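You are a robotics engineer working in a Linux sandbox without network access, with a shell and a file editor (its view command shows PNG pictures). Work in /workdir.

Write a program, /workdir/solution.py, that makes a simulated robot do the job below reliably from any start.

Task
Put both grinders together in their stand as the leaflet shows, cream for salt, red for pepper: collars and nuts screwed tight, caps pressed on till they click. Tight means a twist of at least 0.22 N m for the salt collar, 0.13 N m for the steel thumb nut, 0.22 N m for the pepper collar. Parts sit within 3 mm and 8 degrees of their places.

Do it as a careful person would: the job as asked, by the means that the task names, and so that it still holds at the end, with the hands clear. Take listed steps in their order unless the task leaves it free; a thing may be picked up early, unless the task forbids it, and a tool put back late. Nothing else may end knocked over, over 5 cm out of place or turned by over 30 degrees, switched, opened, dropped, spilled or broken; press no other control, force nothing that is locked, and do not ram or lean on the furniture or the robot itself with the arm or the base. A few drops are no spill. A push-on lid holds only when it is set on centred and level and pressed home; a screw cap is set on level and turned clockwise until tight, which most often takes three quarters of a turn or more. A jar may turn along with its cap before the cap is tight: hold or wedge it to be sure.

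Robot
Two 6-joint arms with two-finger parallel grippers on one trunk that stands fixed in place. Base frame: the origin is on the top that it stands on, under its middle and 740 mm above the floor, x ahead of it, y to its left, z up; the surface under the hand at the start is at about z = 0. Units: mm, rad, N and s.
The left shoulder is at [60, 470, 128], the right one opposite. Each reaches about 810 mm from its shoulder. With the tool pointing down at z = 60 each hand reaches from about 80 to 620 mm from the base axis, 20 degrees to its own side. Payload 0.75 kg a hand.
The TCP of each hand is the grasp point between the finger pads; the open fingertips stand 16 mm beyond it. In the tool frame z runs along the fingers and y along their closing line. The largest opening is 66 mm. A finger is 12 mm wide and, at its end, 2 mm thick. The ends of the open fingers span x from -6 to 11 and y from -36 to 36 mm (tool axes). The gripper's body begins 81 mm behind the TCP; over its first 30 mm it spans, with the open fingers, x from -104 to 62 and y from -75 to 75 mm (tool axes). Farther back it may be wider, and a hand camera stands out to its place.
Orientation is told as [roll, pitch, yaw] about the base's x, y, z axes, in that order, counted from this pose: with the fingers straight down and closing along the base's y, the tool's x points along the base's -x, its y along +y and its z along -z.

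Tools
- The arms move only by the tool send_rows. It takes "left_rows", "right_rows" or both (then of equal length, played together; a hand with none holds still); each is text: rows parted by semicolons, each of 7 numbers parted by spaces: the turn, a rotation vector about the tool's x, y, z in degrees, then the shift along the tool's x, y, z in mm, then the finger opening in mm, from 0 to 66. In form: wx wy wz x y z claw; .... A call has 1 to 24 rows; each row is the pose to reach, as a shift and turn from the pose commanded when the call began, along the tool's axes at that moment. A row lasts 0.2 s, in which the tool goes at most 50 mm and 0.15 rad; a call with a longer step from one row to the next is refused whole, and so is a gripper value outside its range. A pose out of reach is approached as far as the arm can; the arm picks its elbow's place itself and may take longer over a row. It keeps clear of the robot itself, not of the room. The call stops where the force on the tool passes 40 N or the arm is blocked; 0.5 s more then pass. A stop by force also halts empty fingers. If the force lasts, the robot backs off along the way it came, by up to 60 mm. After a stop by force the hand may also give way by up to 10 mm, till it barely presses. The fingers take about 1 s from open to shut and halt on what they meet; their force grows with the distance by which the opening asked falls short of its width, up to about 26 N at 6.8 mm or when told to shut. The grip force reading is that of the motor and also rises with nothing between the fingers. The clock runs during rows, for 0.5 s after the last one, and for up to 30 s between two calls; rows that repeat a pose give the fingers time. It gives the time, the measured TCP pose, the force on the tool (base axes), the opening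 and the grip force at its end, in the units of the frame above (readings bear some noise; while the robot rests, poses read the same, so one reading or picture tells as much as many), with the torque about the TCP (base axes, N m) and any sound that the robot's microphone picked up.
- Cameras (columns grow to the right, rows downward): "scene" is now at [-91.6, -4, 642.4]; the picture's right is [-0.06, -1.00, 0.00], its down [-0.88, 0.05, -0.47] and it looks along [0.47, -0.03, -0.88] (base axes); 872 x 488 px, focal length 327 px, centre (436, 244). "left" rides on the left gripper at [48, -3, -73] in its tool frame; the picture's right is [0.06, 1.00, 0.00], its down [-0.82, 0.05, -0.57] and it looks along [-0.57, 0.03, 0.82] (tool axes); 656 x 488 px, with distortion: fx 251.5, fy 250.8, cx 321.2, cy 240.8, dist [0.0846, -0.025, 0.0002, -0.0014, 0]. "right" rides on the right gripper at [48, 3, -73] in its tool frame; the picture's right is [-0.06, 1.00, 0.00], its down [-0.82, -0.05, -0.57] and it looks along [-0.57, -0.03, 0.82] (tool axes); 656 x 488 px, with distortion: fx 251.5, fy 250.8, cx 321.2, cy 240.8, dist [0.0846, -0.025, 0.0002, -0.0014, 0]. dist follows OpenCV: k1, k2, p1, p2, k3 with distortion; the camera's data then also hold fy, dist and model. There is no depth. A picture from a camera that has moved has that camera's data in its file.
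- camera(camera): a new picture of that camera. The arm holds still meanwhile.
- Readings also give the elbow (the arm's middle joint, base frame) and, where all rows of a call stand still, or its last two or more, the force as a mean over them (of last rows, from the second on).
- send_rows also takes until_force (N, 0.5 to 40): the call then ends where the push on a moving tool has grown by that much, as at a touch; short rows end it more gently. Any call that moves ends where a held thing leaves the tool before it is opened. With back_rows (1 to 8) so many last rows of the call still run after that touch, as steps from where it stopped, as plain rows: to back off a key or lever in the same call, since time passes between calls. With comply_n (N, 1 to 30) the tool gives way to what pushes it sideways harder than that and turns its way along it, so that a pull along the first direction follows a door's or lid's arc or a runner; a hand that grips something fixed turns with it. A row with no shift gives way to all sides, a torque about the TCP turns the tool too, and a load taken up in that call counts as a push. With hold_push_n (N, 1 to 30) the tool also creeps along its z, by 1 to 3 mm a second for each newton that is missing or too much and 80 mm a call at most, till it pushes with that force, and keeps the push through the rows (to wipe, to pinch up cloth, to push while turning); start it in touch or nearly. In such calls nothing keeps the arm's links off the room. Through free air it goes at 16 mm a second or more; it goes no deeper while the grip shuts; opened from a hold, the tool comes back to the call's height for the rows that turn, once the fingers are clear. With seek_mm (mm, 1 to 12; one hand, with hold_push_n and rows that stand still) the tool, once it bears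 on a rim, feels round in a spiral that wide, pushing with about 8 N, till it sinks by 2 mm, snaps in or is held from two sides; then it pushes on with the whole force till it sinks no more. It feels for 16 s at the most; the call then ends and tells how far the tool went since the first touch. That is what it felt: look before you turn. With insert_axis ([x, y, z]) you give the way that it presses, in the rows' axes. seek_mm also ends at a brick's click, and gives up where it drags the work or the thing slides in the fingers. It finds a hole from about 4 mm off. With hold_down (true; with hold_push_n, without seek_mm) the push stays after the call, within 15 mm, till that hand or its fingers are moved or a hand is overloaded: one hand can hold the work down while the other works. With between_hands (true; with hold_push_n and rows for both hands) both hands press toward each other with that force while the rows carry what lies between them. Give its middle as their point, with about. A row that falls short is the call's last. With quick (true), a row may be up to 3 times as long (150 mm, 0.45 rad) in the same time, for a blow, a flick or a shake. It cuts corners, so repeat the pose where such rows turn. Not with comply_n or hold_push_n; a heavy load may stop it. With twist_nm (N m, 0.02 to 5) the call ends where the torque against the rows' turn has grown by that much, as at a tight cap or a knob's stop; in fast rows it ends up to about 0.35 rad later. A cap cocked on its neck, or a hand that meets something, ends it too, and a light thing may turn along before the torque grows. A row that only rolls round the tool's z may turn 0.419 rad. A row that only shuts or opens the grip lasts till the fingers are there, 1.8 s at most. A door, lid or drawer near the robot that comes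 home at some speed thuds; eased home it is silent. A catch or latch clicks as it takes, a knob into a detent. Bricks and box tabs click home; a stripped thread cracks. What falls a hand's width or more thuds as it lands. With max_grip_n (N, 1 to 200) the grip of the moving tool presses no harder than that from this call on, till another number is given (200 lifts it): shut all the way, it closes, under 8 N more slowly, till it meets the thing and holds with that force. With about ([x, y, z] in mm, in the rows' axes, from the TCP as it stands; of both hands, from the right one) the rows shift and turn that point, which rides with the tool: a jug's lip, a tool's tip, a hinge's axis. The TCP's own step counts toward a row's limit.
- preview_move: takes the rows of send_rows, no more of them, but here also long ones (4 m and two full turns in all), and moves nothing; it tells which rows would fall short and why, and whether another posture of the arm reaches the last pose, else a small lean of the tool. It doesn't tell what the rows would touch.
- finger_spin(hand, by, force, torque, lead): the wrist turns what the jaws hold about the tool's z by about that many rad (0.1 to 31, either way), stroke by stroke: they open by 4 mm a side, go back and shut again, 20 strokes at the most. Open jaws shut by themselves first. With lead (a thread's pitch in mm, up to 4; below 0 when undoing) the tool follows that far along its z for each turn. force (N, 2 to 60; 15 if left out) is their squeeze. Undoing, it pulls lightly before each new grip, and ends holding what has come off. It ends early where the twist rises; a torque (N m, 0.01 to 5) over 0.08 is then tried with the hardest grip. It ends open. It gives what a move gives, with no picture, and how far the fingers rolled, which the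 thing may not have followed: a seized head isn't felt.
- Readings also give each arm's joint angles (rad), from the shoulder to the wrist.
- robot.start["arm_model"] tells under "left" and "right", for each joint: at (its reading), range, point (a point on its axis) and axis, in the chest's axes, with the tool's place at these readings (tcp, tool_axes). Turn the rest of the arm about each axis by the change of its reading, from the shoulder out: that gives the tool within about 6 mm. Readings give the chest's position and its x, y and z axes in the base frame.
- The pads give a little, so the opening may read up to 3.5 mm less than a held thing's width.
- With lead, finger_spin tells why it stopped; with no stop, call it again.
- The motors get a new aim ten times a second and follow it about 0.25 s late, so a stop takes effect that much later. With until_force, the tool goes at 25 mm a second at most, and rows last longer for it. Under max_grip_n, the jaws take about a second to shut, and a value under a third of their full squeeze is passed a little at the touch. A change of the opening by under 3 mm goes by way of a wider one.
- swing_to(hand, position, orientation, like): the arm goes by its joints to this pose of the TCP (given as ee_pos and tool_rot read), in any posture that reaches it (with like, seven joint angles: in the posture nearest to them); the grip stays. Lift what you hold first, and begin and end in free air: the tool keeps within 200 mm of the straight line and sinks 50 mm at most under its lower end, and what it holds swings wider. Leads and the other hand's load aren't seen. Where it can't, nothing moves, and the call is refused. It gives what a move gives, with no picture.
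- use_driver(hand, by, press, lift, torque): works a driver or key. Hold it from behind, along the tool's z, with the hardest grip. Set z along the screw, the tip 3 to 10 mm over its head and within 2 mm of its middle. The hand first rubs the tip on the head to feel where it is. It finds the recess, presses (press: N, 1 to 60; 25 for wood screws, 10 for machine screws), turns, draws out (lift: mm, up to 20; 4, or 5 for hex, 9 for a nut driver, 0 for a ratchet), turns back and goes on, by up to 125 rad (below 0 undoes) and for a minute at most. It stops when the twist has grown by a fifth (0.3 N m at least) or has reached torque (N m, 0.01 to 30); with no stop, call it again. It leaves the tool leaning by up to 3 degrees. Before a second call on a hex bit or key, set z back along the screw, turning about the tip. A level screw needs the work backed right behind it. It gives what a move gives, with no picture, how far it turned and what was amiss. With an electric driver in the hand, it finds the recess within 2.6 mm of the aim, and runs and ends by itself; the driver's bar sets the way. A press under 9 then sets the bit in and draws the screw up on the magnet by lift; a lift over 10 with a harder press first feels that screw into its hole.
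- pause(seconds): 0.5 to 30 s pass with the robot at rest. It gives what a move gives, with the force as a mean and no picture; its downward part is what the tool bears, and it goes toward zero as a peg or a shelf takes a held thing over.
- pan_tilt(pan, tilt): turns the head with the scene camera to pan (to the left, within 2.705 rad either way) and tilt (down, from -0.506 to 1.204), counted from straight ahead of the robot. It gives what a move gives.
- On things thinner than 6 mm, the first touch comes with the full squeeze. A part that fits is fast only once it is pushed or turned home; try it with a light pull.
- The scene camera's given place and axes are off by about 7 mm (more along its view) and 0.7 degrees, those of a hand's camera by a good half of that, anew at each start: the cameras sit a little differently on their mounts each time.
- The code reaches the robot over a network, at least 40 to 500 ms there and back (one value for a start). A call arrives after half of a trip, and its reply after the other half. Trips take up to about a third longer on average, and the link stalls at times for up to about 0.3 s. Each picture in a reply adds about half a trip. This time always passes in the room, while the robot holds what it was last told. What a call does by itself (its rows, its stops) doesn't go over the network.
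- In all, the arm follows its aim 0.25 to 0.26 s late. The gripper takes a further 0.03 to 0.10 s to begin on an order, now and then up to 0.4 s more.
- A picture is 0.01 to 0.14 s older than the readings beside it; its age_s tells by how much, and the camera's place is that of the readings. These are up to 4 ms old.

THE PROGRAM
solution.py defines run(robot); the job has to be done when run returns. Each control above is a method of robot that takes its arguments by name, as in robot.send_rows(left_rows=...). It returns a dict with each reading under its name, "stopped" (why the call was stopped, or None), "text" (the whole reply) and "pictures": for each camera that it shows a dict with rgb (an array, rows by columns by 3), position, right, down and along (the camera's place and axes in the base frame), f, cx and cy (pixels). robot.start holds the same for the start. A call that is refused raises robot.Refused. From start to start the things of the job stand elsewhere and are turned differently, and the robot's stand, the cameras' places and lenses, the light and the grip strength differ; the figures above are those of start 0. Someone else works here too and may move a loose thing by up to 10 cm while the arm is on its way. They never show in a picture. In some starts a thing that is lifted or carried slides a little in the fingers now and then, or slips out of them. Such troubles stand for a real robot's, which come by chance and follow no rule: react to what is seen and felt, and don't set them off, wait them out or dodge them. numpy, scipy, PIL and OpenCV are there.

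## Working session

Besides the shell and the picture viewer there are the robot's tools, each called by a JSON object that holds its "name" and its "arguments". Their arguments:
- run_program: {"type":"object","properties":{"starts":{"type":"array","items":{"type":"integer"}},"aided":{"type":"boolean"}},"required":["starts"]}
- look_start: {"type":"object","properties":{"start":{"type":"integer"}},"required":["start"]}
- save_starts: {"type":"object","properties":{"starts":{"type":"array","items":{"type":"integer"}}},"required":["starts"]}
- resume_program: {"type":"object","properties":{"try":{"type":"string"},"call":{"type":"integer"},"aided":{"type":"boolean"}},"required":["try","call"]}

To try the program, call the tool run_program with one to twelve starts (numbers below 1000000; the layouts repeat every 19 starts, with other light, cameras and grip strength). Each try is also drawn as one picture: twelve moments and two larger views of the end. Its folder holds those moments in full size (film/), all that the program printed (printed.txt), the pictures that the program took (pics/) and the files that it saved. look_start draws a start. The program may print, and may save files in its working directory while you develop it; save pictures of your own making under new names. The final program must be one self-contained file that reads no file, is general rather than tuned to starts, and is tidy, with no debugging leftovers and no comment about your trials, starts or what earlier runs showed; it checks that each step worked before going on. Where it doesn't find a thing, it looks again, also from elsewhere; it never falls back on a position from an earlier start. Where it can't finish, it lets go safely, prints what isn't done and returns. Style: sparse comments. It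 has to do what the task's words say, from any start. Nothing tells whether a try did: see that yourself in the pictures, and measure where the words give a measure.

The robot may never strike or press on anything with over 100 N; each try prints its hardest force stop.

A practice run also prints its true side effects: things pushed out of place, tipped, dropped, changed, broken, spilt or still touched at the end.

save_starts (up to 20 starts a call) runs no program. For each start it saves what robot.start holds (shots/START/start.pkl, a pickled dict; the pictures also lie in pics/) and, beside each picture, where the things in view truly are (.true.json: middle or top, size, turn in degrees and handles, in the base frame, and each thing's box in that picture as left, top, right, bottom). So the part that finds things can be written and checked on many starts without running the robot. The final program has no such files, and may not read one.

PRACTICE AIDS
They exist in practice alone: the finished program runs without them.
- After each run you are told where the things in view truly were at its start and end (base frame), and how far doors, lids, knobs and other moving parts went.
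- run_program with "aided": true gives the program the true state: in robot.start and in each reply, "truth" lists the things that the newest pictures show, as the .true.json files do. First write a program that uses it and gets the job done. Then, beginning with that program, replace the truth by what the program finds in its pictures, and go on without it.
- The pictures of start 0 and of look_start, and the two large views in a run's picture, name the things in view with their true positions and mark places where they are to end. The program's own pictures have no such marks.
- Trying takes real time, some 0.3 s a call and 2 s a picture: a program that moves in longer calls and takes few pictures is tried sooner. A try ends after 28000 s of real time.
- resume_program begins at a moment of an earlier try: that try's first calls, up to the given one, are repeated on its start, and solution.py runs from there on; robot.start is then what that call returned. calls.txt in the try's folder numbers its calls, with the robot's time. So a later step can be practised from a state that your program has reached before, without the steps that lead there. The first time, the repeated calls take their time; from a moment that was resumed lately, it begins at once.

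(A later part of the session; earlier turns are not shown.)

```bash
cd /workdir; for s in 0 1 3 6 12 17 2 4 7 8 10 11; do echo "== $s"; grep -E "MISHAP|measure|turn |tighten|SOUND|bad grip|find|peck (nut|cap)" runs/017_start$s/notes.txt | cut -c1-170 | head -42; done 2>&1 | head -330
```

```text
== 0
109 measure salt jar [ 0.9 -1.0 -5.4] ax[-0.1  0.3] 0.44 group 0.35 [ 0.8 -0.8 -5.6] seat 0
146 measure salt seal [ 0.6 -0.4 62.5] ax[-0.7 -0.2] 0.73 group 0.54 [ 0.0 -0.8  1.6] seat 62
176 turn 1.43 [-1.3 -0.3 70.6] F [-0.3 -0.6  9.7] T [15.0 -7.0  3.0] 49.80 True
181 measure salt collar [ 0.1 -0.1 72.1] ax[-0.1  0.1] 0.63 group 0.61 [-0.8 -1.6  0.0] seat 66
195 turn 4.32 [-0.9  1.2 70.2] F [-0.4 -0.2  7.2] T [ 14.0 -20.0   9.0] 49.20 True
199 measure salt collar [ 0.1 -0.1 70.3] ax[-0.3 -0.1] 0.64 group 0.60 [-0.8  0.8 -3.2] seat 66
213 turn 7.21 [ 0.3  1.3 68.4] F [-0.5 -0.2  7.6] T [12.0 10.0  3.0] 50.00 True
218 measure salt collar [ 0.1 -0.2 68.4] ax[-0.2  0.1] 0.62 group 0.58 [ 0.0  0.0 -3.2] seat 66
231 turn 9.61 [ 0.1  2.1 66.7] F [-0.9  0.8 -0.5] T [ 0.0  2.0 -3.0] 49.20 False
235 measure salt collar [ 0.0 -0.1 66.8] ax[-0.1  0.0] 0.61 group 0.59 [ 0.0  0.8 -2.4] seat 66
250 tighten 0.56 [-0.8  1.3 66.3] F [-0.6  1.7 15.2] T [-2.0 -4.0 23.0] 49.80 True
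254 measure salt collar [ 0.1 -0.0 66.7] ax[-0.2 -0.4] 0.61 group 0.56 [ 0.0  1.6 -1.6] seat 66
271 tighten 0.57 [ 1.4  3.0 59.0] F [ 1.1  0.6 13.2] T [-23.0 -21.0  23.0] 49.80 True
275 measure salt collar [ 0.0 -0.0 66.9] ax[-0.2 -0.2] 0.64 group 0.61 [ 0.8  1.6 -0.8] seat 66
291 tighten 0.58 [-1.8  1.0 61.7] F [ 0.2 -1.3 17.7] T [-6.0  0.0 25.0] 49.60 True
295 measure salt collar [ 0.0  0.0 66.6] ax[-0.2 -0.3] 0.62 group 0.61 [-0.8  0.8 -0.8] seat 66
307 tighten 0.02 [-0.0  0.4 65.0] F [-1.1  4.0  1.3] T [12.0  0.0  1.0] 49.60 False
312 measure salt collar [-0.2 -0.3 67.1] ax[0.3 0.7] 0.67 group 0.66 [0.0 1.6 0.8] seat 66
346 measure salt spring [ 0.2 -0.3 82.0] ax[-0.4 -0.1] 0.51 group 0.67 [ 0.8 -0.8 -2.4] seat 82.50
374 measure salt ring [-0.2 -0.7 81.9] ax[ 1.9 -0.3] 0.63 group 0.50 [ 0.8 -0.8 -3.2] seat 82.50
403 measure salt cone [-0.0 -0.2 92.6] ax[ 1.5 -0.4] 0.67 group 0.58 [ 0.8 -0.8  0.0] seat 92.50
414 find head [(np.float64(0.71), array([226.0, 260.8,   4.5])), (np.float64(0.28), array([360.1,  44.1,  10.2])), (np.float64(0.18), array([199.1,  98.6,  11.1])), (np.f
446 measure salt head [-0.2  0.0 82.9] ax[0.5 0.0] 0.64 group 0.57 [ 0.0 -0.8  0.0] seat 83
510 measure salt washer [ -0.3   0.1 113.8] ax[-2.8 -0.5] 0.67 group 0.59 [ 0.0 -0.8  0.0] seat 114
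538 peck nut [  1.3  -2.2 125.0] rest 122.50
544 peck nut [ -0.3  -1.9 123.7] rest 122.50
549 turn 1.44 [ -0.0   0.6 123.5] F [ 0.9  0.4 -0.6] T [ 1.0 -3.0 -1.0] 19.20 True
554 measure salt nut [ -0.7  -0.4 123.5] ax[2.6 1.9] 0.54 group 0.52 [-0.8  2.4  0.0] seat 118
565 turn 4.33 [ -0.1   0.7 123.4] F [-0.8 -0.2  1.4] T [-7.0  2.0 -3.0] 19.80 True
569 measure salt nut [ -0.6   0.1 123.7] ax[ 0.7 -0.7] 0.63 group 0.49 [0.0 0.0 0.8] seat 118
581 turn 7.22 [ -0.1   3.0 122.4] F [-0.4 -1.6  7.8] T [ 4.0 -4.0  2.0] 19.20 True
586 measure salt nut [ -0.6   0.1 123.6] ax[ 0.7 -0.3] 0.63 group 0.51 [-0.8  0.0  0.0] seat 118
595 turn 10.12 [ -2.1   3.9 122.8] F [ 0.4 -1.9  7.9] T [-3.0 -7.0  8.0] 19.80 True
600 measure salt nut [ -0.6   0.3 122.9] ax[ 1.5 -0.2] 0.61 group 0.52 [-0.8  0.0  0.0] seat 118
610 turn 13.01 [ -1.8   4.3 122.4] F [-0.2 -0.5  7.0] T [-13.0  -6.0   5.0] 19.20 True
614 measure salt nut [ -0.3   0.3 122.6] ax[ 1.0 -0.5] 0.63 group 0.60 [0.0 0.0 0.0] seat 118
623 turn 15.91 [ -0.7   5.2 122.6] F [-0.2  1.5  3.5] T [-10.0 -10.0   6.0] 19.80 True
628 measure salt nut [ -0.7   0.0 121.5] ax[ 2.1 -0.9] 0.59 group 0.52 [ 0.0  0.8 -0.8] seat 118
639 turn 18.80 [ -0.9   2.7 120.8] F [-0.4 -1.2  6.7] T [ 0.0 -4.0  3.0] 19.60 True
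644 measure salt nut [ -0.3   0.2 121.6] ax[1.1 0.1] 0.57 group 0.55 [ 0.0 -0.8  0.8] seat 118
655 turn 21.69 [ -1.3   4.0 120.9] F [-0.2 -1.8  8.7] T [ 6.0 -4.0  5.0] 19.20 True
660 measure salt nut [ -0.3   0.3 121.3] ax[ 0.8 -1.0] 0.63 group 0.58 [0.0 0.0 0.0] seat 118
== 1
97 measure salt jar [ 0.1  0.0 -0.6] ax[-0.1 -0.0] 0.70 group 0.55 [ 0.0 -0.8 -1.6] seat 0
123 measure salt seal [ 0.1  0.1 62.7] ax[1.3 0.5] 0.78 group 0.71 [-0.8  0.0  0.8] seat 62
148 turn 1.44 [ 0.1  0.4 70.7] F [0.7 1.0 8.1] T [-5.0 13.0  3.0] 49.80 True
152 measure salt collar [ 0.0  0.0 71.8] ax[-0.2 -0.2] 0.67 group 0.64 [-0.8 -0.8 -0.8] seat 66
167 turn 4.33 [ 2.9  4.1 69.5] F [-0.1 -0.1  1.8] T [-10.0  -7.0   4.0] 49.20 True
171 measure salt collar [ 0.1 -0.1 70.1] ax[-0.3 -0.2] 0.72 group 0.65 [ 0.8  2.4 -3.2] seat 66
184 turn 7.23 [ 1.1  4.0 68.6] F [ 0.2 -1.5  3.8] T [-5.0 -2.0  3.0] 50.20 True
188 measure salt collar [ 0.1  0.1 68.3] ax[-0.3 -0.2] 0.67 group 0.62 [-0.8  0.8 -1.6] seat 66
202 turn 9.63 [ 1.1  3.9 67.0] F [ 0.1  1.1 -1.3] T [ 5.0  1.0 -1.0] 49.20 False
206 measure salt collar [ 0.1 -0.0 66.6] ax[-0.3 -0.2] 0.67 group 0.62 [ 0.0  0.8 -2.4] seat 66
217 tighten 0.12 [ 1.1 -1.8 65.7] F [ 1.7 -2.6 -0.7] T [ 6.0  6.0 -3.0] 49.50 False
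221 measure salt collar [-0.1 -0.4 66.6] ax[-0.1  0.5] 0.73 group 0.67 [ 1.6 -0.8 -0.8] seat 66
248 measure salt spring [-0.0 -0.0 79.4] ax[ 0.1 -0.3] 0.45 group 0.72 [-0.8  0.0 -2.4] seat 82.50
271 measure salt ring [-0.4 -0.1 82.7] ax[1.4 0.8] 0.65 group 0.71 [ 0.0  0.0 -0.8] seat 82.50
294 measure salt cone [-0.0 -0.1 92.7] ax[-0.4 -1.1] 0.63 group 0.68 [0.0 0.0 0.0] seat 92.50
321 measure salt head [-0.0  0.1 83.1] ax[ 0.8 -0.2] 0.73 group 0.60 [-0.8  0.0  1.6] seat 83
345 measure salt washer [ -0.1   0.0 113.5] ax[-0.0  0.6] 0.62 group 0.68 [ 0.0  1.6 -0.8] seat 114
366 peck nut [  0.2  -1.4 124.2] rest 122.50
370 turn 1.45 [ -0.6   2.9 123.8] F [-1.5  1.4  4.5] T [-8.0 -3.0  1.0] 19.10 True
375 measure salt nut [  0.0   0.0 124.0] ax[-0.2 -0.2] 0.71 group 0.54 [-0.8 -1.6  0.0] seat 118
385 turn 4.34 [  0.8   5.4 123.8] F [-0.6  0.7  3.1] T [-7.0 -2.0  4.0] 19.80 True
389 measure salt nut [  0.0  -0.1 123.4] ax[-0.5 -0.1] 0.70 group 0.58 [-0.8  0.8 -0.8] seat 118
398 turn 7.24 [ -0.4   7.5 122.9] F [-1.0  0.8  0.2] T [-9.0 -5.0  3.0] 19.10 True
402 measure salt nut [  0.0   0.3 123.6] ax[-0.3 -0.2] 0.74 group 0.51 [-3.2  4.0  1.6] seat 118
412 turn 10.13 [  2.8   6.2 122.8] F [-0.6  1.3  2.5] T [-10.0  -8.0   2.0] 19.80 True
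417 measure salt nut [ -0.1  -0.0 122.7] ax[ 0.1 -0.3] 0.69 group 0.56 [ 0.0  0.0 -0.8] seat 118
426 turn 13.03 [  2.2   6.0 121.7] F [-0.8  0.8  5.8] T [ -9.0 -12.0  -1.0] 19.10 True
430 measure salt nut [  0.1   0.1 122.4] ax[ 0.1 -0.2] 0.73 group 0.58 [ 0.0  0.0 -0.8] seat 118
440 turn 15.93 [  0.2   3.3 121.4] F [0.9 1.5 7.6] T [ 1.0 -7.0  4.0] 19.80 True
444 measure salt nut [  0.1  -0.1 122.0] ax[-0.6 -0.4] 0.69 group 0.56 [ 0.0  0.8 -1.6] seat 118
452 turn 18.83 [  1.5   7.0 121.7] F [-1.3 -0.3  0.9] T [11.0 -5.0  2.0] 19.10 True
456 measure salt nut [  0.1  -0.5 121.8] ax[-0.4  4.3] 0.72 group 0.58 [ 0.0  0.0 -0.8] seat 118
466 turn 21.73 [  0.5   4.7 121.2] F [-0.5 -0.2  7.1] T [ 2.0 -4.0  4.0] 19.80 True
471 measure salt nut [  0.0   0.0 121.2] ax[-0.3 -0.4] 0.72 group 0.64 [ 0.0  0.0 -0.8] seat 118
479 turn 24.62 [  1.2   5.1 120.4] F [-0.1  2.5  4.3] T [-9.0 -4.0  0.0] 19.10 True
483 measure salt nut [  0.2  -0.1 120.8] ax[ 0.1 -0.6] 0.72 group 0.56 [ 0.0  0.8 -1.6] seat 118
491 turn 27.51 [  1.9   6.6 120.4] F [-1.9  0.1  5.0] T [10.0  6.0  1.0] 19.50 True
495 measure salt nut [ -0.1  -0.0 120.1] ax[ 0.0 -0.9] 0.69 group 0.55 [ 0.8  0.0 -0.8] seat 118
506 turn 30.41 [  0.7   4.0 119.6] F [-0.9  1.3  3.7] T [ 4.0 -1.0  1.0] 19.80 True
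510 measure salt nut [ -0.1   0.2 120.3] ax[ 0.2 -0.7] 0.68 group 0.54 [-0.8 -0.8  0.8] seat 118
520 turn 33.31 [  0.7   4.0 119.9] F [-0.6  2.7  3.0] T [-14.0  -9.0   2.0] 19.10 True
524 measure salt nut [ -0.0   0.2 119.5] ax[-0.2 -0.9] 0.69 group 0.56 [0.0 0.0 0.0] seat 118
== 3
103 measure salt jar [ 0.2 -0.0 -0.1] ax[0.4 0.1] 0.57 group 0.50 [0.8 0.8 0.8] seat 0
129 measure salt seal [-0.1  0.2 62.8] ax[0.6 0.3] 0.82 group 0.54 [0.0 0.8 0.0] seat 62
159 turn 1.45 [-0.6  5.5 70.6] F [-0.8  2.7  7.6] T [-12.0 -24.0   3.0] 49.90 True
163 measure salt collar [-0.0 -0.1 72.9] ax[ 0.2 -0.2] 0.69 group 0.66 [-2.4  4.0 -1.6] seat 66
174 turn 4.35 [ 0.6  5.9 70.9] F [-0.2  0.2  6.9] T [-13.0  -7.0   4.0] 49.30 True
178 measure salt collar [-1.7  4.5 73.5] ax[-0.4  0.6] 0.38 group 0.34 [-2.4  4.0  1.6] seat 66
190 turn 7.24 [ 1.2  6.7 72.1] F [-1.3  7.4 10.1] T [17.0  5.0  3.0] 48.70 True
194 measure salt collar [-0.1  0.1 69.1] ax[ 0.2 -0.0] 0.70 group 0.65 [ 0.0  4.0 -3.2] seat 66
208 turn 10.13 [ 0.1  5.2 67.7] F [0.3 0.9 8.3] T [ 0.0 -8.0  6.0] 49.30 True
212 measure salt collar [-0.1  0.1 67.5] ax[ 0.1 -0.3] 0.69 group 0.67 [-1.6  4.0 -1.6] seat 66
220 turn 10.33 [-0.3  0.6 67.7] F [-0.3  5.0  0.7] T [ 5.0 -1.0  2.0] 50.20 False
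222 measure salt collar [-0.1 -0.1 67.1] ax[ 0.1 -0.3] 0.68 group 0.58 [-0.8  0.8 -2.4] seat 66
236 tighten 0.38 [ 0.1  0.3 66.2] F [-1.1 -0.4 -6.1] T [ 7.0 -3.0 -5.0] 49.60 False
241 measure salt collar [-0.2 -0.2 67.4] ax[0.4 0.1] 0.77 group 0.68 [0.0 1.6 0.0] seat 66
269 measure salt spring [-0.1  0.3 81.3] ax[ 0.1 -0.3] 0.49 group 0.76 [ 0.0  0.0 -0.8] seat 82.50
293 measure salt ring [-0.4 -0.3 83.0] ax[2.0 0.1] 0.69 group 0.68 [ 0.0 -0.8 -0.8] seat 82.50
321 measure salt cone [-0.1  0.3 93.3] ax[0.1 1.2] 0.64 group 0.69 [0.0 0.0 0.8] seat 92.50
353 measure salt head [ 0.4  0.2 83.1] ax[ 0.2 -0.4] 0.80 group 0.61 [0.0 0.0 2.4] seat 83
378 measure salt washer [  3.3   1.9 124.2] ax[2.4 0.0] 0.33 group 0.28 [4.0 1.6 9.6] seat 114
382 SOUND ['heard: thud']
402 find stand []
407 find stand []
411 MISHAP the stand cannot be found
434 find stand []
439 find stand []
443 MISHAP the stand cannot be found
466 find stand []
== 6
88 find jar [(np.float64(0.25), array([245.2, 228.2,   9.7])), (np.float64(0.2), array([54.0, 37.8, -0.7])), (np.float64(0.16), array([ 64.9, 394.6,  -2.6])), (np.float64
88 MISHAP the jar cannot be found
100 find jar [(np.float64(0.25), array([54.0, 91.5,  1.6])), (np.float64(0.23), array([245.5, 225.0,  10.4])), (np.float64(0.15), array([ 64.4, 394.3,  -0.8])), (np.float
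100 MISHAP the jar cannot be found
112 find jar [(np.float64(0.23), array([245.7, 224.8,   9.6])), (np.float64(0.19), array([54.5, 92.1, 10.2])), (np.float64(0.14), array([ 64.8, 393.8,   0.1])), (np.float
112 MISHAP the jar cannot be found
== 12
94 measure salt jar [-0.0 -0.1 -0.7] ax[-0.5  0.2] 0.63 group 0.59 [ 0.0 -0.8 -1.6] seat 0
120 measure salt seal [-0.1 -0.4 62.3] ax[-0.3 -0.3] 0.80 group 0.49 [ 1.6 -0.8 -0.8] seat 62
145 turn 1.44 [ 0.2 -3.6 70.7] F [-0.5  0.3  9.6] T [ 4.0 -4.0  3.0] 49.50 True
149 measure salt collar [ 0.1 -0.1 71.9] ax[-0.4  0.1] 0.65 group 0.61 [ 0.0 -4.0 -0.8] seat 66
161 turn 4.34 [ 0.9  1.5 70.1] F [-0.7 -2.2  8.1] T [  8.0 -20.0   8.0] 49.70 True
165 measure salt collar [ 0.1 -0.1 70.1] ax[-0.4  0.1] 0.68 group 0.62 [-0.8  1.6 -2.4] seat 66
178 turn 7.24 [ 1.1 -0.7 67.3] F [ 0.2 -3.1  6.2] T [  5.0 -17.0   7.0] 49.70 True
182 measure salt collar [ 0.1 -0.1 68.2] ax[-0.3  0.0] 0.65 group 0.61 [ 0.0 -0.8 -3.2] seat 66
195 turn 9.72 [ 2.3  1.2 66.7] F [ 0.0 -3.5  0.1] T [ 8.0 -5.0 -2.0] 49.90 False
199 measure salt collar [ 0.1  0.1 66.6] ax[-0.4 -0.4] 0.66 group 0.59 [ 0.8  0.0 -2.4] seat 66
213 tighten 0.57 [ 0.7 -0.3 65.9] F [ 0.5 -2.5 16.4] T [15.0 17.0 25.0] 49.70 True
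215 measure salt collar [ 0.1  0.0 66.4] ax[-0.4 -0.3] 0.63 group 0.57 [ 0.0  0.0 -0.8] seat 66
226 tighten 0.07 [ 0.6  0.4 66.1] F [-0.6 -1.6 -2.5] T [ 7.0 -1.0 -1.0] 49.20 False
231 measure salt collar [-0.1 -0.2 66.7] ax[-0.0  0.1] 0.65 group 0.61 [ 0.0  0.8 -0.8] seat 66
254 measure salt spring [-0.0  0.1 81.7] ax[-0.2 -0.4] 0.51 group 0.60 [-0.8  0.0  0.0] seat 82.50
277 measure salt ring [ 0.1  0.1 81.7] ax[-1.3 -0.0] 0.61 group 0.62 [ 0.0  0.0 -2.4] seat 82.50
301 measure salt cone [-0.0 -0.2 93.0] ax[ 0.3 -0.9] 0.66 group 0.61 [ 0.0 -0.8  0.8] seat 92.50
328 measure salt head [ 0.0  0.0 83.1] ax[ 0.5 -0.1] 0.67 group 0.58 [-0.8 -0.8  1.6] seat 83
352 measure salt washer [  2.5   1.2 123.9] ax[1.0 0.1] 0.34 group 0.18 [2.4 1.6 9.6] seat 114
360 MISHAP the left arm was stopped
369 find nut [(np.float64(0.43), array([ 70.7, 355.7,   8.9])), (np.float64(0.24), array([163.6, 445.9,   0.9])), (np.float64(0.18), array([165.9, 354.2,  12.7])), (np.fl
369 MISHAP the nut is out of reach
369 MISHAP the nut is out of reach
== 17
100 measure salt jar [-0.1  0.0  0.3] ax[ 0.2 -0.0] 0.63 group 0.48 [ 0.8 -0.8  0.8] seat 0
134 measure salt seal [ 0.1 -0.1 62.2] ax[-0.2  0.3] 0.79 group 0.60 [0.0 0.0 0.0] seat 62
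161 turn 1.45 [-1.2  4.2 71.9] F [-0.2 -1.1 10.1] T [  3.0 -22.0   6.0] 49.70 True
166 measure salt collar [-0.1 -0.0 71.7] ax[ 0.2 -0.1] 0.70 group 0.66 [-1.6  1.6 -1.6] seat 66
179 turn 4.34 [-2.3  1.7 70.4] F [-0.2 -0.3  3.7] T [-3.0 10.0  3.0] 49.30 True
184 measure salt collar [-0.1 -0.1 70.2] ax[ 0.3 -0.1] 0.68 group 0.65 [-0.8  0.0 -2.4] seat 66
198 turn 7.22 [-1.0  4.3 68.6] F [-0.4 -1.9 11.6] T [ -8.0 -23.0   7.0] 49.90 True
202 measure salt collar [-0.1 -0.1 68.5] ax[0.3 0.0] 0.71 group 0.68 [-0.8  1.6 -2.4] seat 66
215 turn 10.12 [-1.0  2.6 67.1] F [-0.6 -0.8  6.0] T [ 3.0 -5.0  4.0] 49.10 True
219 measure salt collar [-0.1 -0.1 66.9] ax[ 0.3 -0.3] 0.67 group 0.62 [-0.8  0.8 -3.2] seat 66
225 turn 10.63 [-0.2  0.9 66.5] F [-1.3  1.2  1.2] T [ 5.0 -4.0  0.0] 49.90 False
228 measure salt collar [-0.1 -0.1 66.6] ax[ 0.3 -0.3] 0.68 group 0.64 [ 0.8  0.8 -1.6] seat 66
244 tighten 0.57 [-0.7 -1.0 66.4] F [-1.3  0.4 16.2] T [ 3.0 14.0 28.0] 49.90 True
247 measure salt collar [-0.1 -0.1 66.7] ax[ 0.2 -0.3] 0.66 group 0.63 [ 0.0 -0.8 -1.6] seat 66
259 tighten 0.56 [ 0.7  0.9 66.8] F [ 1.0 -2.9 23.4] T [-4.0 -3.0 29.0] 49.70 True
262 measure salt collar [-0.1 -0.2 66.9] ax[0.3 0.2] 0.65 group 0.62 [ 1.6  0.8 -0.8] seat 66
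273 tighten 0.57 [-1.7 -0.8 66.6] F [-1.2  1.4 17.7] T [13.0 11.0 25.0] 49.70 True
276 measure salt collar [-0.1 -0.2 66.8] ax[0.2 0.2] 0.66 group 0.63 [-0.8 -0.8 -0.8] seat 66
285 tighten 0.04 [-0.5  1.1 66.7] F [-1.1  2.3  0.8] T [ 8.0 -1.0  1.0] 49.30 False
290 measure salt collar [-0.1 -0.1 66.5] ax[ 0.2 -0.1] 0.79 group 0.74 [ 0.0  1.6 -0.8] seat 66
318 measure salt spring [-0.0 -0.0 83.0] ax[0.4 0.0] 0.54 group 0.77 [ 0.0 -0.8  0.0] seat 82.50
348 measure salt ring [-0.3 -0.0 83.4] ax[ 2.5 -0.4] 0.64 group 0.69 [ 0.0 -0.8  0.8] seat 82.50
379 measure salt cone [-0.0 -0.3 94.1] ax[ 0.6 -0.8] 0.55 group 0.66 [ 0.0 -0.8  1.6] seat 92.50
407 measure salt head [-0.1  0.1 83.2] ax[ 0.7 -0.3] 0.71 group 0.61 [ 0.0 -0.8  1.6] seat 83
438 measure salt washer [ -0.3  -0.1 113.9] ax[-2.6 -0.2] 0.60 group 0.66 [ 0.0  0.0 -0.8] seat 114
460 peck nut [  0.4  -0.3 123.0] rest 122.50
463 turn 1.45 [  1.7   0.7 122.7] F [-2.7  3.0  4.4] T [-10.0  -8.0  -1.0] 19.80 True
467 measure salt nut [  0.1   0.2 123.5] ax[-0.2 -0.5] 0.78 group 0.60 [0.0 0.0 0.8] seat 118
478 turn 4.35 [ -2.2  -1.1 123.4] F [ 1.0 -0.4  5.2] T [16.0  6.0  2.0] 18.90 True
483 measure salt nut [  0.1   0.1 122.7] ax[-1.3  0.7] 0.67 group 0.56 [ 0.0 -0.8 -0.8] seat 118
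492 turn 7.25 [ -0.1   2.5 122.0] F [-1.2  0.1  7.1] T [-6.0 15.0  0.0] 19.80 True
496 measure salt nut [  0.2   0.1 122.7] ax[-2.5  1.1] 0.71 group 0.51 [0.0 0.0 0.8] seat 118
505 turn 10.14 [ -0.8   2.8 122.2] F [-0.3  0.2  2.8] T [ 0.0 -5.0  3.0] 19.10 True
509 measure salt nut [  0.2   0.0 122.2] ax[-2.5  1.3] 0.73 group 0.55 [0.0 0.0 0.0] seat 118
518 turn 13.03 [ -1.0   2.6 122.0] F [ 0.0 -1.9  4.9] T [12.0 -2.0  1.0] 19.60 True
522 measure salt nut [  0.3   0.0 121.9] ax[-2.8  1.4] 0.72 group 0.54 [-0.8  0.0  0.0] seat 118
533 turn 15.93 [ -0.3   3.3 120.8] F [0.0 0.8 5.3] T [-12.0  -8.0   4.0] 19.80 True
537 measure salt nut [  0.1   0.0 121.2] ax[-2.4  1.2] 0.71 group 0.58 [ 0.0  0.8 -0.8] seat 118
546 turn 18.82 [ -0.5   0.2 121.9] F [-0.4 -0.3 -3.3] T [-3.0 -1.0 -1.0] 18.90 True
550 measure salt nut [  0.3   0.6 121.4] ax[-3.5  1.2] 0.72 group 0.52 [ 0.0 -3.2  2.4] seat 118
559 turn 21.72 [ -1.1   3.7 120.9] F [-0.3 -0.9  4.3] T [ 3.0 -4.0 -2.0] 19.80 True
563 measure salt nut [  0.2   0.5 121.0] ax[-3.3  1.5] 0.72 group 0.53 [-0.8  0.0  1.6] seat 118
== 2
112 measure pepper jar [ 0.3 -0.1 -0.3] ax[-0.5  0.2] 0.60 group 0.45 [ 1.6  0.0 -1.6] seat 0
148 measure pepper seal [ 0.2  0.2 62.8] ax[ 0.5 -0.0] 0.65 group 0.47 [-0.8  0.8  0.8] seat 62
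180 turn 1.44 [ 0.6  2.9 71.8] F [-0.6 -0.8  3.5] T [  3.0 -10.0   6.0] 49.80 True
185 measure pepper collar [ 0.0 -0.2 71.5] ax[-0.5  0.1] 0.51 group 0.46 [ 0.8  1.6 -1.6] seat 66
198 turn 4.32 [-0.3  0.8 69.5] F [-0.1 -0.7  8.2] T [  8.0 -10.0   2.0] 49.50 True
203 measure pepper collar [-0.0 -0.3 69.7] ax[-0.5 -0.1] 0.52 group 0.39 [ 0.0  0.8 -4.0] seat 66
218 turn 7.21 [ 0.7  1.2 68.1] F [-0.6 -2.2  9.7] T [ 3.0 -9.0  2.0] 49.80 True
222 measure pepper collar [ 0.1 -0.1 67.6] ax[-0.6 -0.1] 0.53 group 0.48 [ 0.0  0.8 -3.2] seat 66
238 turn 9.56 [ 0.4  1.4 66.5] F [ 0.3 -0.5  1.1] T [-6.0  1.0  0.0] 49.10 False
243 measure pepper collar [ 0.1 -0.2 66.2] ax[-0.5  0.2] 0.54 group 0.51 [ 0.0  0.0 -2.4] seat 66
258 tighten 0.56 [-0.9 -0.1 66.0] F [ 0.4 -2.7 17.4] T [14.0 -2.0 23.0] 49.80 True
262 measure pepper collar [ 0.1 -0.3 66.7] ax[-0.7  0.4] 0.54 group 0.50 [0.0 0.0 0.0] seat 66
278 tighten 0.57 [-1.2 -0.4 65.8] F [ 1.4 -0.3 18.9] T [-8.0 -6.0 20.0] 49.80 True
282 measure pepper collar [-0.1 -0.4 66.5] ax[-0.4  0.3] 0.53 group 0.45 [-0.8  0.0 -1.6] seat 66
296 tighten 0.56 [ 0.3  1.4 65.8] F [ 1.0  1.7 18.8] T [-10.0  -4.0  26.0] 49.50 True
300 measure pepper collar [ 0.1 -0.1 66.2] ax[-0.6 -0.1] 0.54 group 0.48 [ 0.8  1.6 -0.8] seat 66
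313 tighten 0.57 [-0.7 -0.3 65.4] F [-0.7 -2.0 20.8] T [-5.0 -2.0 24.0] 49.50 True
316 measure pepper collar [ 0.1 -0.1 66.4] ax[-0.6 -0.1] 0.54 group 0.50 [ 0.8  0.0 -0.8] seat 66
319 MISHAP the collar does not get tight
== 4
104 measure pepper jar [ 0.6 -0.1  0.4] ax[-0.5  0.2] 0.46 group 0.43 [0.0 0.0 0.0] seat 0
132 measure pepper seal [-0.1  0.0 61.8] ax[-0.8  0.1] 0.83 group 0.48 [ 1.6  0.0 -1.6] seat 62
159 turn 1.44 [ 0.6  1.2 72.5] F [ 0.2  0.9 12.9] T [  5.0 -14.0   1.0] 49.60 True
163 measure pepper collar [ 0.0  0.2 72.1] ax[-0.3 -0.7] 0.58 group 0.54 [-1.6 -0.8 -1.6] seat 66
176 turn 4.33 [ 1.3  1.7 69.8] F [ 0.9  1.1 12.1] T [-14.0  32.0   4.0] 49.30 True
180 measure pepper collar [ 0.1  0.1 69.8] ax[-0.6 -0.5] 0.59 group 0.54 [ 0.0  0.8 -3.2] seat 66
194 turn 7.23 [ 1.0  2.2 68.1] F [ 0.0 -3.3 11.3] T [-19.0  -1.0   5.0] 49.60 True
198 measure pepper collar [ 0.1  0.1 67.7] ax[-0.5 -0.5] 0.60 group 0.57 [ 0.0  0.8 -2.4] seat 66
212 turn 9.57 [ 1.2  1.4 66.3] F [ 1.5  2.2 -2.3] T [-7.0  3.0 -1.0] 49.30 False
216 measure pepper collar [ 0.1 -0.0 66.7] ax[-0.4 -0.5] 0.61 group 0.55 [ 0.8  0.8 -2.4] seat 66
228 tighten 0.15 [-0.8  0.3 66.6] F [0.5 3.5 1.1] T [-9.0 -1.0  2.0] 50.00 False
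233 measure pepper collar [-0.1 -0.6 66.6] ax[-0.6  0.5] 0.67 group 0.57 [-0.8  0.8 -1.6] seat 66
262 measure pepper spring [ 0.0  0.1 80.0] ax[ 0.4 -0.2] 0.53 group 0.61 [ 0.0  0.0 -3.2] seat 82.50
288 measure pepper ring [ 0.4 -0.1 82.3] ax[-2.5  0.0] 0.83 group 0.63 [ 0.8  0.0 -0.8] seat 82.50
316 measure pepper cone [-0.1 -0.0 92.9] ax[ 1.0 -0.1] 0.70 group 0.59 [0.0 0.8 0.8] seat 92.50
344 measure pepper head [-0.4  0.2 82.3] ax[ 0.2 -0.5] 0.67 group 0.55 [ 0.8 -0.8 -2.4] seat 83
370 measure pepper washer [ -0.0   0.1 117.3] ax[-1.9  0.3] 0.76 group 0.45 [-2.4 -0.8  2.4] seat 114
410 peck nut [ -0.3   0.9 123.4] rest 122.50
416 turn 1.45 [  0.8   0.7 122.8] F [-1.0 -3.3  8.6] T [-12.0  10.0   1.0] 19.00 True
420 measure pepper nut [  0.1  -0.2 123.4] ax[0.6 4.0] 0.56 group 0.47 [ 0.8 -1.6  0.0] seat 118
431 turn 4.34 [  1.3   1.5 122.7] F [ 0.7  1.0 -0.1] T [ 9.0 -8.0  3.0] 19.70 True
436 measure pepper nut [  0.2  -0.3 123.1] ax[-1.2  3.0] 0.62 group 0.50 [ 0.8  1.6 -0.8] seat 118
445 turn 7.23 [  0.7   0.7 122.3] F [ 0.0 -1.0  5.2] T [11.0 -8.0  4.0] 19.70 True
449 measure pepper nut [  0.1  -0.3 122.5] ax[-0.2  3.5] 0.59 group 0.49 [ 0.0  0.0 -0.8] seat 118
458 turn 10.13 [  2.3   1.4 122.0] F [-0.7 -3.2  8.4] T [-5.0  3.0  2.0] 19.00 True
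463 measure pepper nut [ -0.3  -0.1 121.7] ax[1.2 3.2] 0.56 group 0.52 [ 0.8  0.0 -0.8] seat 118
474 turn 13.03 [  0.5   2.7 121.5] F [-0.1 -1.5  4.5] T [-10.0  13.0   3.0] 19.70 True
478 measure pepper nut [ -0.0   0.1 121.7] ax[-2.6  2.0] 0.60 group 0.51 [-0.8 -0.8  0.8] seat 118
488 turn 15.92 [  0.8   2.6 121.0] F [ 0.1 -0.2  1.0] T [0.0 0.0 3.0] 19.00 True
493 measure pepper nut [ -0.2   0.0 121.7] ax[1.2 3.3] 0.53 group 0.48 [-0.8  0.0  0.8] seat 118
502 turn 18.82 [  1.5  -0.1 121.4] F [ 1.1 -0.2  3.9] T [16.0  1.0  0.0] 19.70 True
506 measure pepper nut [ -0.3  -0.2 121.1] ax[2.1 2.9] 0.60 group 0.49 [ 0.8 -1.6 -0.8] seat 118
515 turn 21.72 [ -0.2   2.5 120.9] F [0.1 2.1 0.2] T [0.0 2.0 2.0] 19.70 True
520 measure pepper nut [ -0.2  -0.1 120.7] ax[0.7 3.3] 0.64 group 0.49 [-0.8  1.6 -0.8] seat 118
530 turn 24.61 [  1.3   3.0 120.4] F [ 0.4 -1.5  6.6] T [ 0.0 -4.0  1.0] 19.00 True
535 measure pepper nut [ -0.1  -0.1 120.4] ax[-2.2  2.5] 0.64 group 0.52 [0.0 0.0 0.0] seat 118
546 turn 27.51 [  1.6   3.1 120.4] F [ 0.2 -1.1  6.3] T [-5.0  0.0  5.0] 19.70 True
551 measure pepper nut [ -0.2   0.0 119.6] ax[1.4 3.5] 0.59 group 0.49 [0.0 0.0 0.0] seat 118
562 turn 30.41 [  1.0   1.7 119.0] F [0.8 1.5 6.6] T [-8.0  2.0  5.0] 19.00 True
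566 measure pepper nut [ -0.3  -0.1 118.9] ax[1.3 3.1] 0.63 group 0.52 [ 0.8  0.8 -0.8] seat 118
576 turn 33.31 [  0.9   0.9 117.7] F [ 0.3 -0.8  5.1] T [10.0  1.0  1.0] 19.70 True
580 measure pepper nut [ -0.2   0.0 118.3] ax[0.5 3.2] 0.60 group 0.49 [ 0.0  0.0 -0.8] seat 118
== 7
97 measure pepper jar [-0.4  0.2 -0.7] ax[0.1 0.1] 0.49 group 0.45 [ 1.6  0.0 -2.4] seat 0
120 measure pepper seal [ 0.1  0.1 62.0] ax[-0.5  0.3] 0.88 group 0.62 [0.8 0.0 0.0] seat 62
143 turn 1.44 [-1.2  0.6 72.8] F [-2.2 -2.6  8.7] T [16.0  8.0  4.0] 49.90 True
147 measure pepper collar [-0.1  0.0 71.6] ax[ 0.2 -0.4] 0.62 group 0.56 [-0.8 -1.6 -3.2] seat 66
160 turn 4.33 [-1.3  2.0 70.0] F [-0.7 -0.6  7.3] T [-19.0  27.0   6.0] 49.40 True
164 measure pepper collar [-0.0  0.2 70.0] ax[ 0.2 -0.4] 0.63 group 0.59 [ 0.0  1.6 -1.6] seat 66
177 turn 7.21 [-0.2  1.5 68.2] F [-0.7 -3.1 11.2] T [-24.0  37.0   4.0] 49.90 True
181 measure pepper collar [-0.0  0.1 68.2] ax[ 0.1 -0.4] 0.65 group 0.60 [ 0.8  0.8 -2.4] seat 66
193 turn 9.66 [-1.0  1.0 66.2] F [-0.7  0.8  0.6] T [-6.0  4.0 -1.0] 49.40 False
197 measure pepper collar [-0.0  0.1 66.6] ax[ 0.2 -0.5] 0.66 group 0.59 [ 0.0  0.8 -2.4] seat 66
208 tighten 0.13 [-0.7  0.1 66.5] F [ 1.7  4.6 -0.4] T [-6.0  4.0 -3.0] 49.70 False
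213 measure pepper collar [-0.1 -0.2 66.9] ax[ 0.1 -0.1] 0.69 group 0.66 [ 0.0  0.8 -0.8] seat 66
239 measure pepper spring [-0.0  0.1 82.5] ax[ 0.4 -0.4] 0.60 group 0.68 [0.8 0.0 0.0] seat 82.50
262 measure pepper ring [ 0.4  0.1 83.3] ax[-0.5  0.2] 0.85 group 0.63 [0.8 0.0 0.8] seat 82.50
286 measure pepper cone [-0.1  0.2 93.7] ax[0.8 0.9] 0.64 group 0.61 [0.0 0.0 2.4] seat 92.50
311 measure pepper head [-0.1  0.0 82.5] ax[ 0.9 -0.5] 0.70 group 0.57 [0.8 0.8 0.0] seat 83
373 MISHAP the washer does not go on
399 measure pepper washer [ -0.0   0.1 114.3] ax[1.2 0.8] 0.69 group 0.61 [0.0 0.8 0.0] seat 114
433 peck nut [ -1.0  -0.7 124.5] rest 122.50
435 peck nut [ -0.3   0.7 124.8] rest 122.50
436 peck nut [ -0.9  -0.2 124.3] rest 122.50
441 peck nut [ -1.4   0.3 124.3] rest 122.50
445 peck nut [  0.9   1.3 126.8] rest 122.50
450 peck nut [  0.2  -0.6 124.3] rest 122.50
455 peck nut [ -2.1   1.3 124.1] rest 122.50
460 turn 1.44 [ -2.0   0.1 123.8] F [-1.0 -2.3 10.5] T [ 21.0 -16.0   4.0] 19.00 True
464 measure pepper nut [  0.0  -0.3 123.7] ax[-1.3  0.4] 0.61 group 0.53 [-1.6 -0.8 -1.6] seat 118
474 turn 4.33 [ -0.6   1.2 122.7] F [ 0.5 -0.4  8.1] T [ 2.0 10.0  2.0] 19.80 True
478 measure pepper nut [  0.1  -0.1 123.3] ax[-1.1  0.0] 0.63 group 0.55 [ 0.0  0.8 -0.8] seat 118
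486 turn 7.23 [  1.3   4.1 122.9] F [-0.2 -0.2  5.8] T [-11.0   6.0   4.0] 19.50 True
490 measure pepper nut [  0.2   0.1 122.8] ax[-0.8  0.0] 0.64 group 0.52 [0.0 0.0 0.0] seat 118
498 turn 10.13 [  0.1   3.5 122.8] F [-0.8  0.7  6.4] T [-15.0   0.0   0.0] 19.50 True
502 measure pepper nut [  0.2   0.2 122.7] ax[0.0 0.0] 0.62 group 0.49 [ 0.0 -0.8  0.8] seat 118
511 turn 13.02 [ -1.4   0.7 122.6] F [-0.4  0.9  0.5] T [-5.0 -1.0  3.0] 19.80 True
515 measure pepper nut [  0.1   0.3 122.9] ax[-0.1  0.9] 0.62 group 0.40 [ 0.8 -1.6  1.6] seat 118
525 turn 15.92 [ -0.5   2.1 122.2] F [-2.1 -1.1  5.0] T [12.0 11.0  2.0] 19.00 True
529 measure pepper nut [ -0.1   0.0 121.6] ax[ 0.5 -0.1] 0.61 group 0.53 [ 0.0  0.8 -0.8] seat 118
539 turn 18.82 [ -0.1   4.1 121.0] F [-1.2 -2.6 11.0] T [-5.0 -6.0  8.0] 19.80 True
543 measure pepper nut [ -0.1  -0.0 120.7] ax[-0.9 -0.3] 0.68 group 0.53 [ 0.0  0.8 -1.6] seat 118
550 turn 21.72 [ -0.9  -1.1 120.1] F [-0.7  0.9  8.6] T [-1.0  7.0  4.0] 19.50 True
554 measure pepper nut [ -0.1  -0.0 120.5] ax[ 0.0 -0.1] 0.64 group 0.57 [ 0.0 -1.6  0.0] seat 118
563 turn 24.62 [  0.1   2.5 119.9] F [-1.1 -0.5  6.4] T [-6.0  6.0  1.0] 19.20 True
== 8
105 measure pepper jar [ 0.3 -0.1 -0.3] ax[-0.2  0.1] 0.64 group 0.55 [0.0 0.0 0.0] seat 0
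136 measure pepper seal [ 0.2  0.7 62.9] ax[ 0.1 -0.1] 0.73 group 0.59 [ 0.0 -0.8  0.8] seat 62
163 turn 1.43 [-1.5 -0.7 71.5] F [-0.9 -0.9  8.4] T [1.0 2.0 3.0] 50.00 True
167 measure pepper collar [ 0.1  0.1 71.7] ax[-0.4 -0.5] 0.62 group 0.57 [-3.2 -0.8 -2.4] seat 66
179 turn 4.32 [ 1.9  0.9 70.0] F [-0.5 -0.7  4.1] T [  8.0 -13.0   4.0] 49.50 True
184 measure pepper collar [ 0.1  0.0 69.9] ax[-0.4 -0.4] 0.62 group 0.56 [ 0.0  0.8 -2.4] seat 66
196 turn 7.22 [ 1.3  0.9 68.4] F [-0.8 -2.1  9.4] T [ 9.0 -5.0  6.0] 50.00 True
200 measure pepper collar [-0.3 -1.4 68.1] ax[-0.1  0.6] 0.59 group 0.45 [ 0.8  2.4 -4.0] seat 66
214 turn 9.59 [ 2.7 -0.7 66.7] F [ 0.3  0.4 -1.9] T [-4.0  5.0  0.0] 49.40 False
218 measure pepper collar [ 0.1  0.1 66.4] ax[-0.4 -0.5] 0.67 group 0.59 [ 0.8  0.8 -2.4] seat 66
228 tighten 0.09 [-0.6  0.8 66.1] F [ 0.3  2.7 -1.1] T [-2.0  4.0  1.0] 50.00 False
234 measure pepper collar [-0.1 -0.1 66.7] ax[-0.2 -0.0] 0.69 group 0.66 [0.0 0.8 0.0] seat 66
263 measure pepper spring [-0.0  0.0 83.1] ax[0.6 0.5] 0.62 group 0.67 [ 0.0  0.0 -1.6] seat 82.50
291 measure pepper ring [ 0.5  0.0 83.1] ax[-1.9  1.7] 0.87 group 0.62 [0.0 0.8 0.8] seat 82.50
317 measure pepper cone [-0.0  0.1 93.6] ax[0.2 0.9] 0.58 group 0.58 [0.0 0.8 0.8] seat 92.50
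344 measure pepper head [-0.2  0.0 82.5] ax[ 0.1 -0.1] 0.68 group 0.64 [ 0.0  0.0 -1.6] seat 83
414 measure pepper washer [  4.0  -0.2 124.5] ax[1.2 0.5] 0.36 group 0.20 [4.0 0.0 9.6] seat 114
417 MISHAP the nut is out of reach
417 MISHAP the nut is out of reach
417 MISHAP the nut is out of reach
== 10
92 measure pepper jar [-0.1  0.1 -0.0] ax[ 0.2 -0.0] 0.44 group 0.41 [0.8 0.0 0.0] seat 0
117 measure pepper seal [ 0.1  0.1 62.4] ax[-0.4  0.5] 0.83 group 0.52 [0.0 0.8 0.8] seat 62
147 turn 1.44 [-4.2 -2.4 69.9] F [-1.8 -2.4  7.1] T [-1.0 28.0  4.0] 49.80 True
151 measure pepper collar [ 0.0  0.1 71.7] ax[-0.1 -0.6] 0.53 group 0.49 [-4.0 -2.4 -3.2] seat 66
165 turn 4.35 [ 0.3  0.4 69.7] F [-1.1 -4.9 10.9] T [-9.0 21.0  5.0] 49.40 True
169 measure pepper collar [ 0.1  0.4 69.9] ax[-0.1 -0.9] 0.58 group 0.53 [ 0.0  0.0 -1.6] seat 66
180 turn 7.26 [-0.2  1.0 68.3] F [-2.2 -5.3  9.4] T [ 6.0 20.0  0.0] 50.00 True
184 measure pepper collar [ 0.0  0.1 68.2] ax[-0.1 -0.6] 0.59 group 0.55 [ 0.0  0.8 -2.4] seat 66
198 turn 9.99 [ 0.5 -0.8 66.1] F [-1.9 -2.4 -0.5] T [-9.0  4.0  2.0] 49.10 False
202 measure pepper collar [ 0.0  0.1 66.3] ax[ 0.0 -0.4] 0.58 group 0.54 [ 0.0  0.0 -2.4] seat 66
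216 tighten 0.57 [-0.4  0.1 65.5] F [ 0.4 -0.2 15.1] T [ -4.0 -11.0  22.0] 49.10 True
219 measure pepper collar [-0.1 -0.0 66.3] ax[ 0.2 -0.3] 0.55 group 0.50 [ 0.0  0.0 -1.6] seat 66
231 tighten 0.32 [-0.6 -0.7 62.1] F [-0.1  0.5  0.4] T [-20.0  11.0   2.0] 48.50 False
236 measure pepper collar [-0.2 -0.2 66.6] ax[ 0.3 -0.2] 0.63 group 0.57 [ 0.8  0.8 -0.8] seat 66
```

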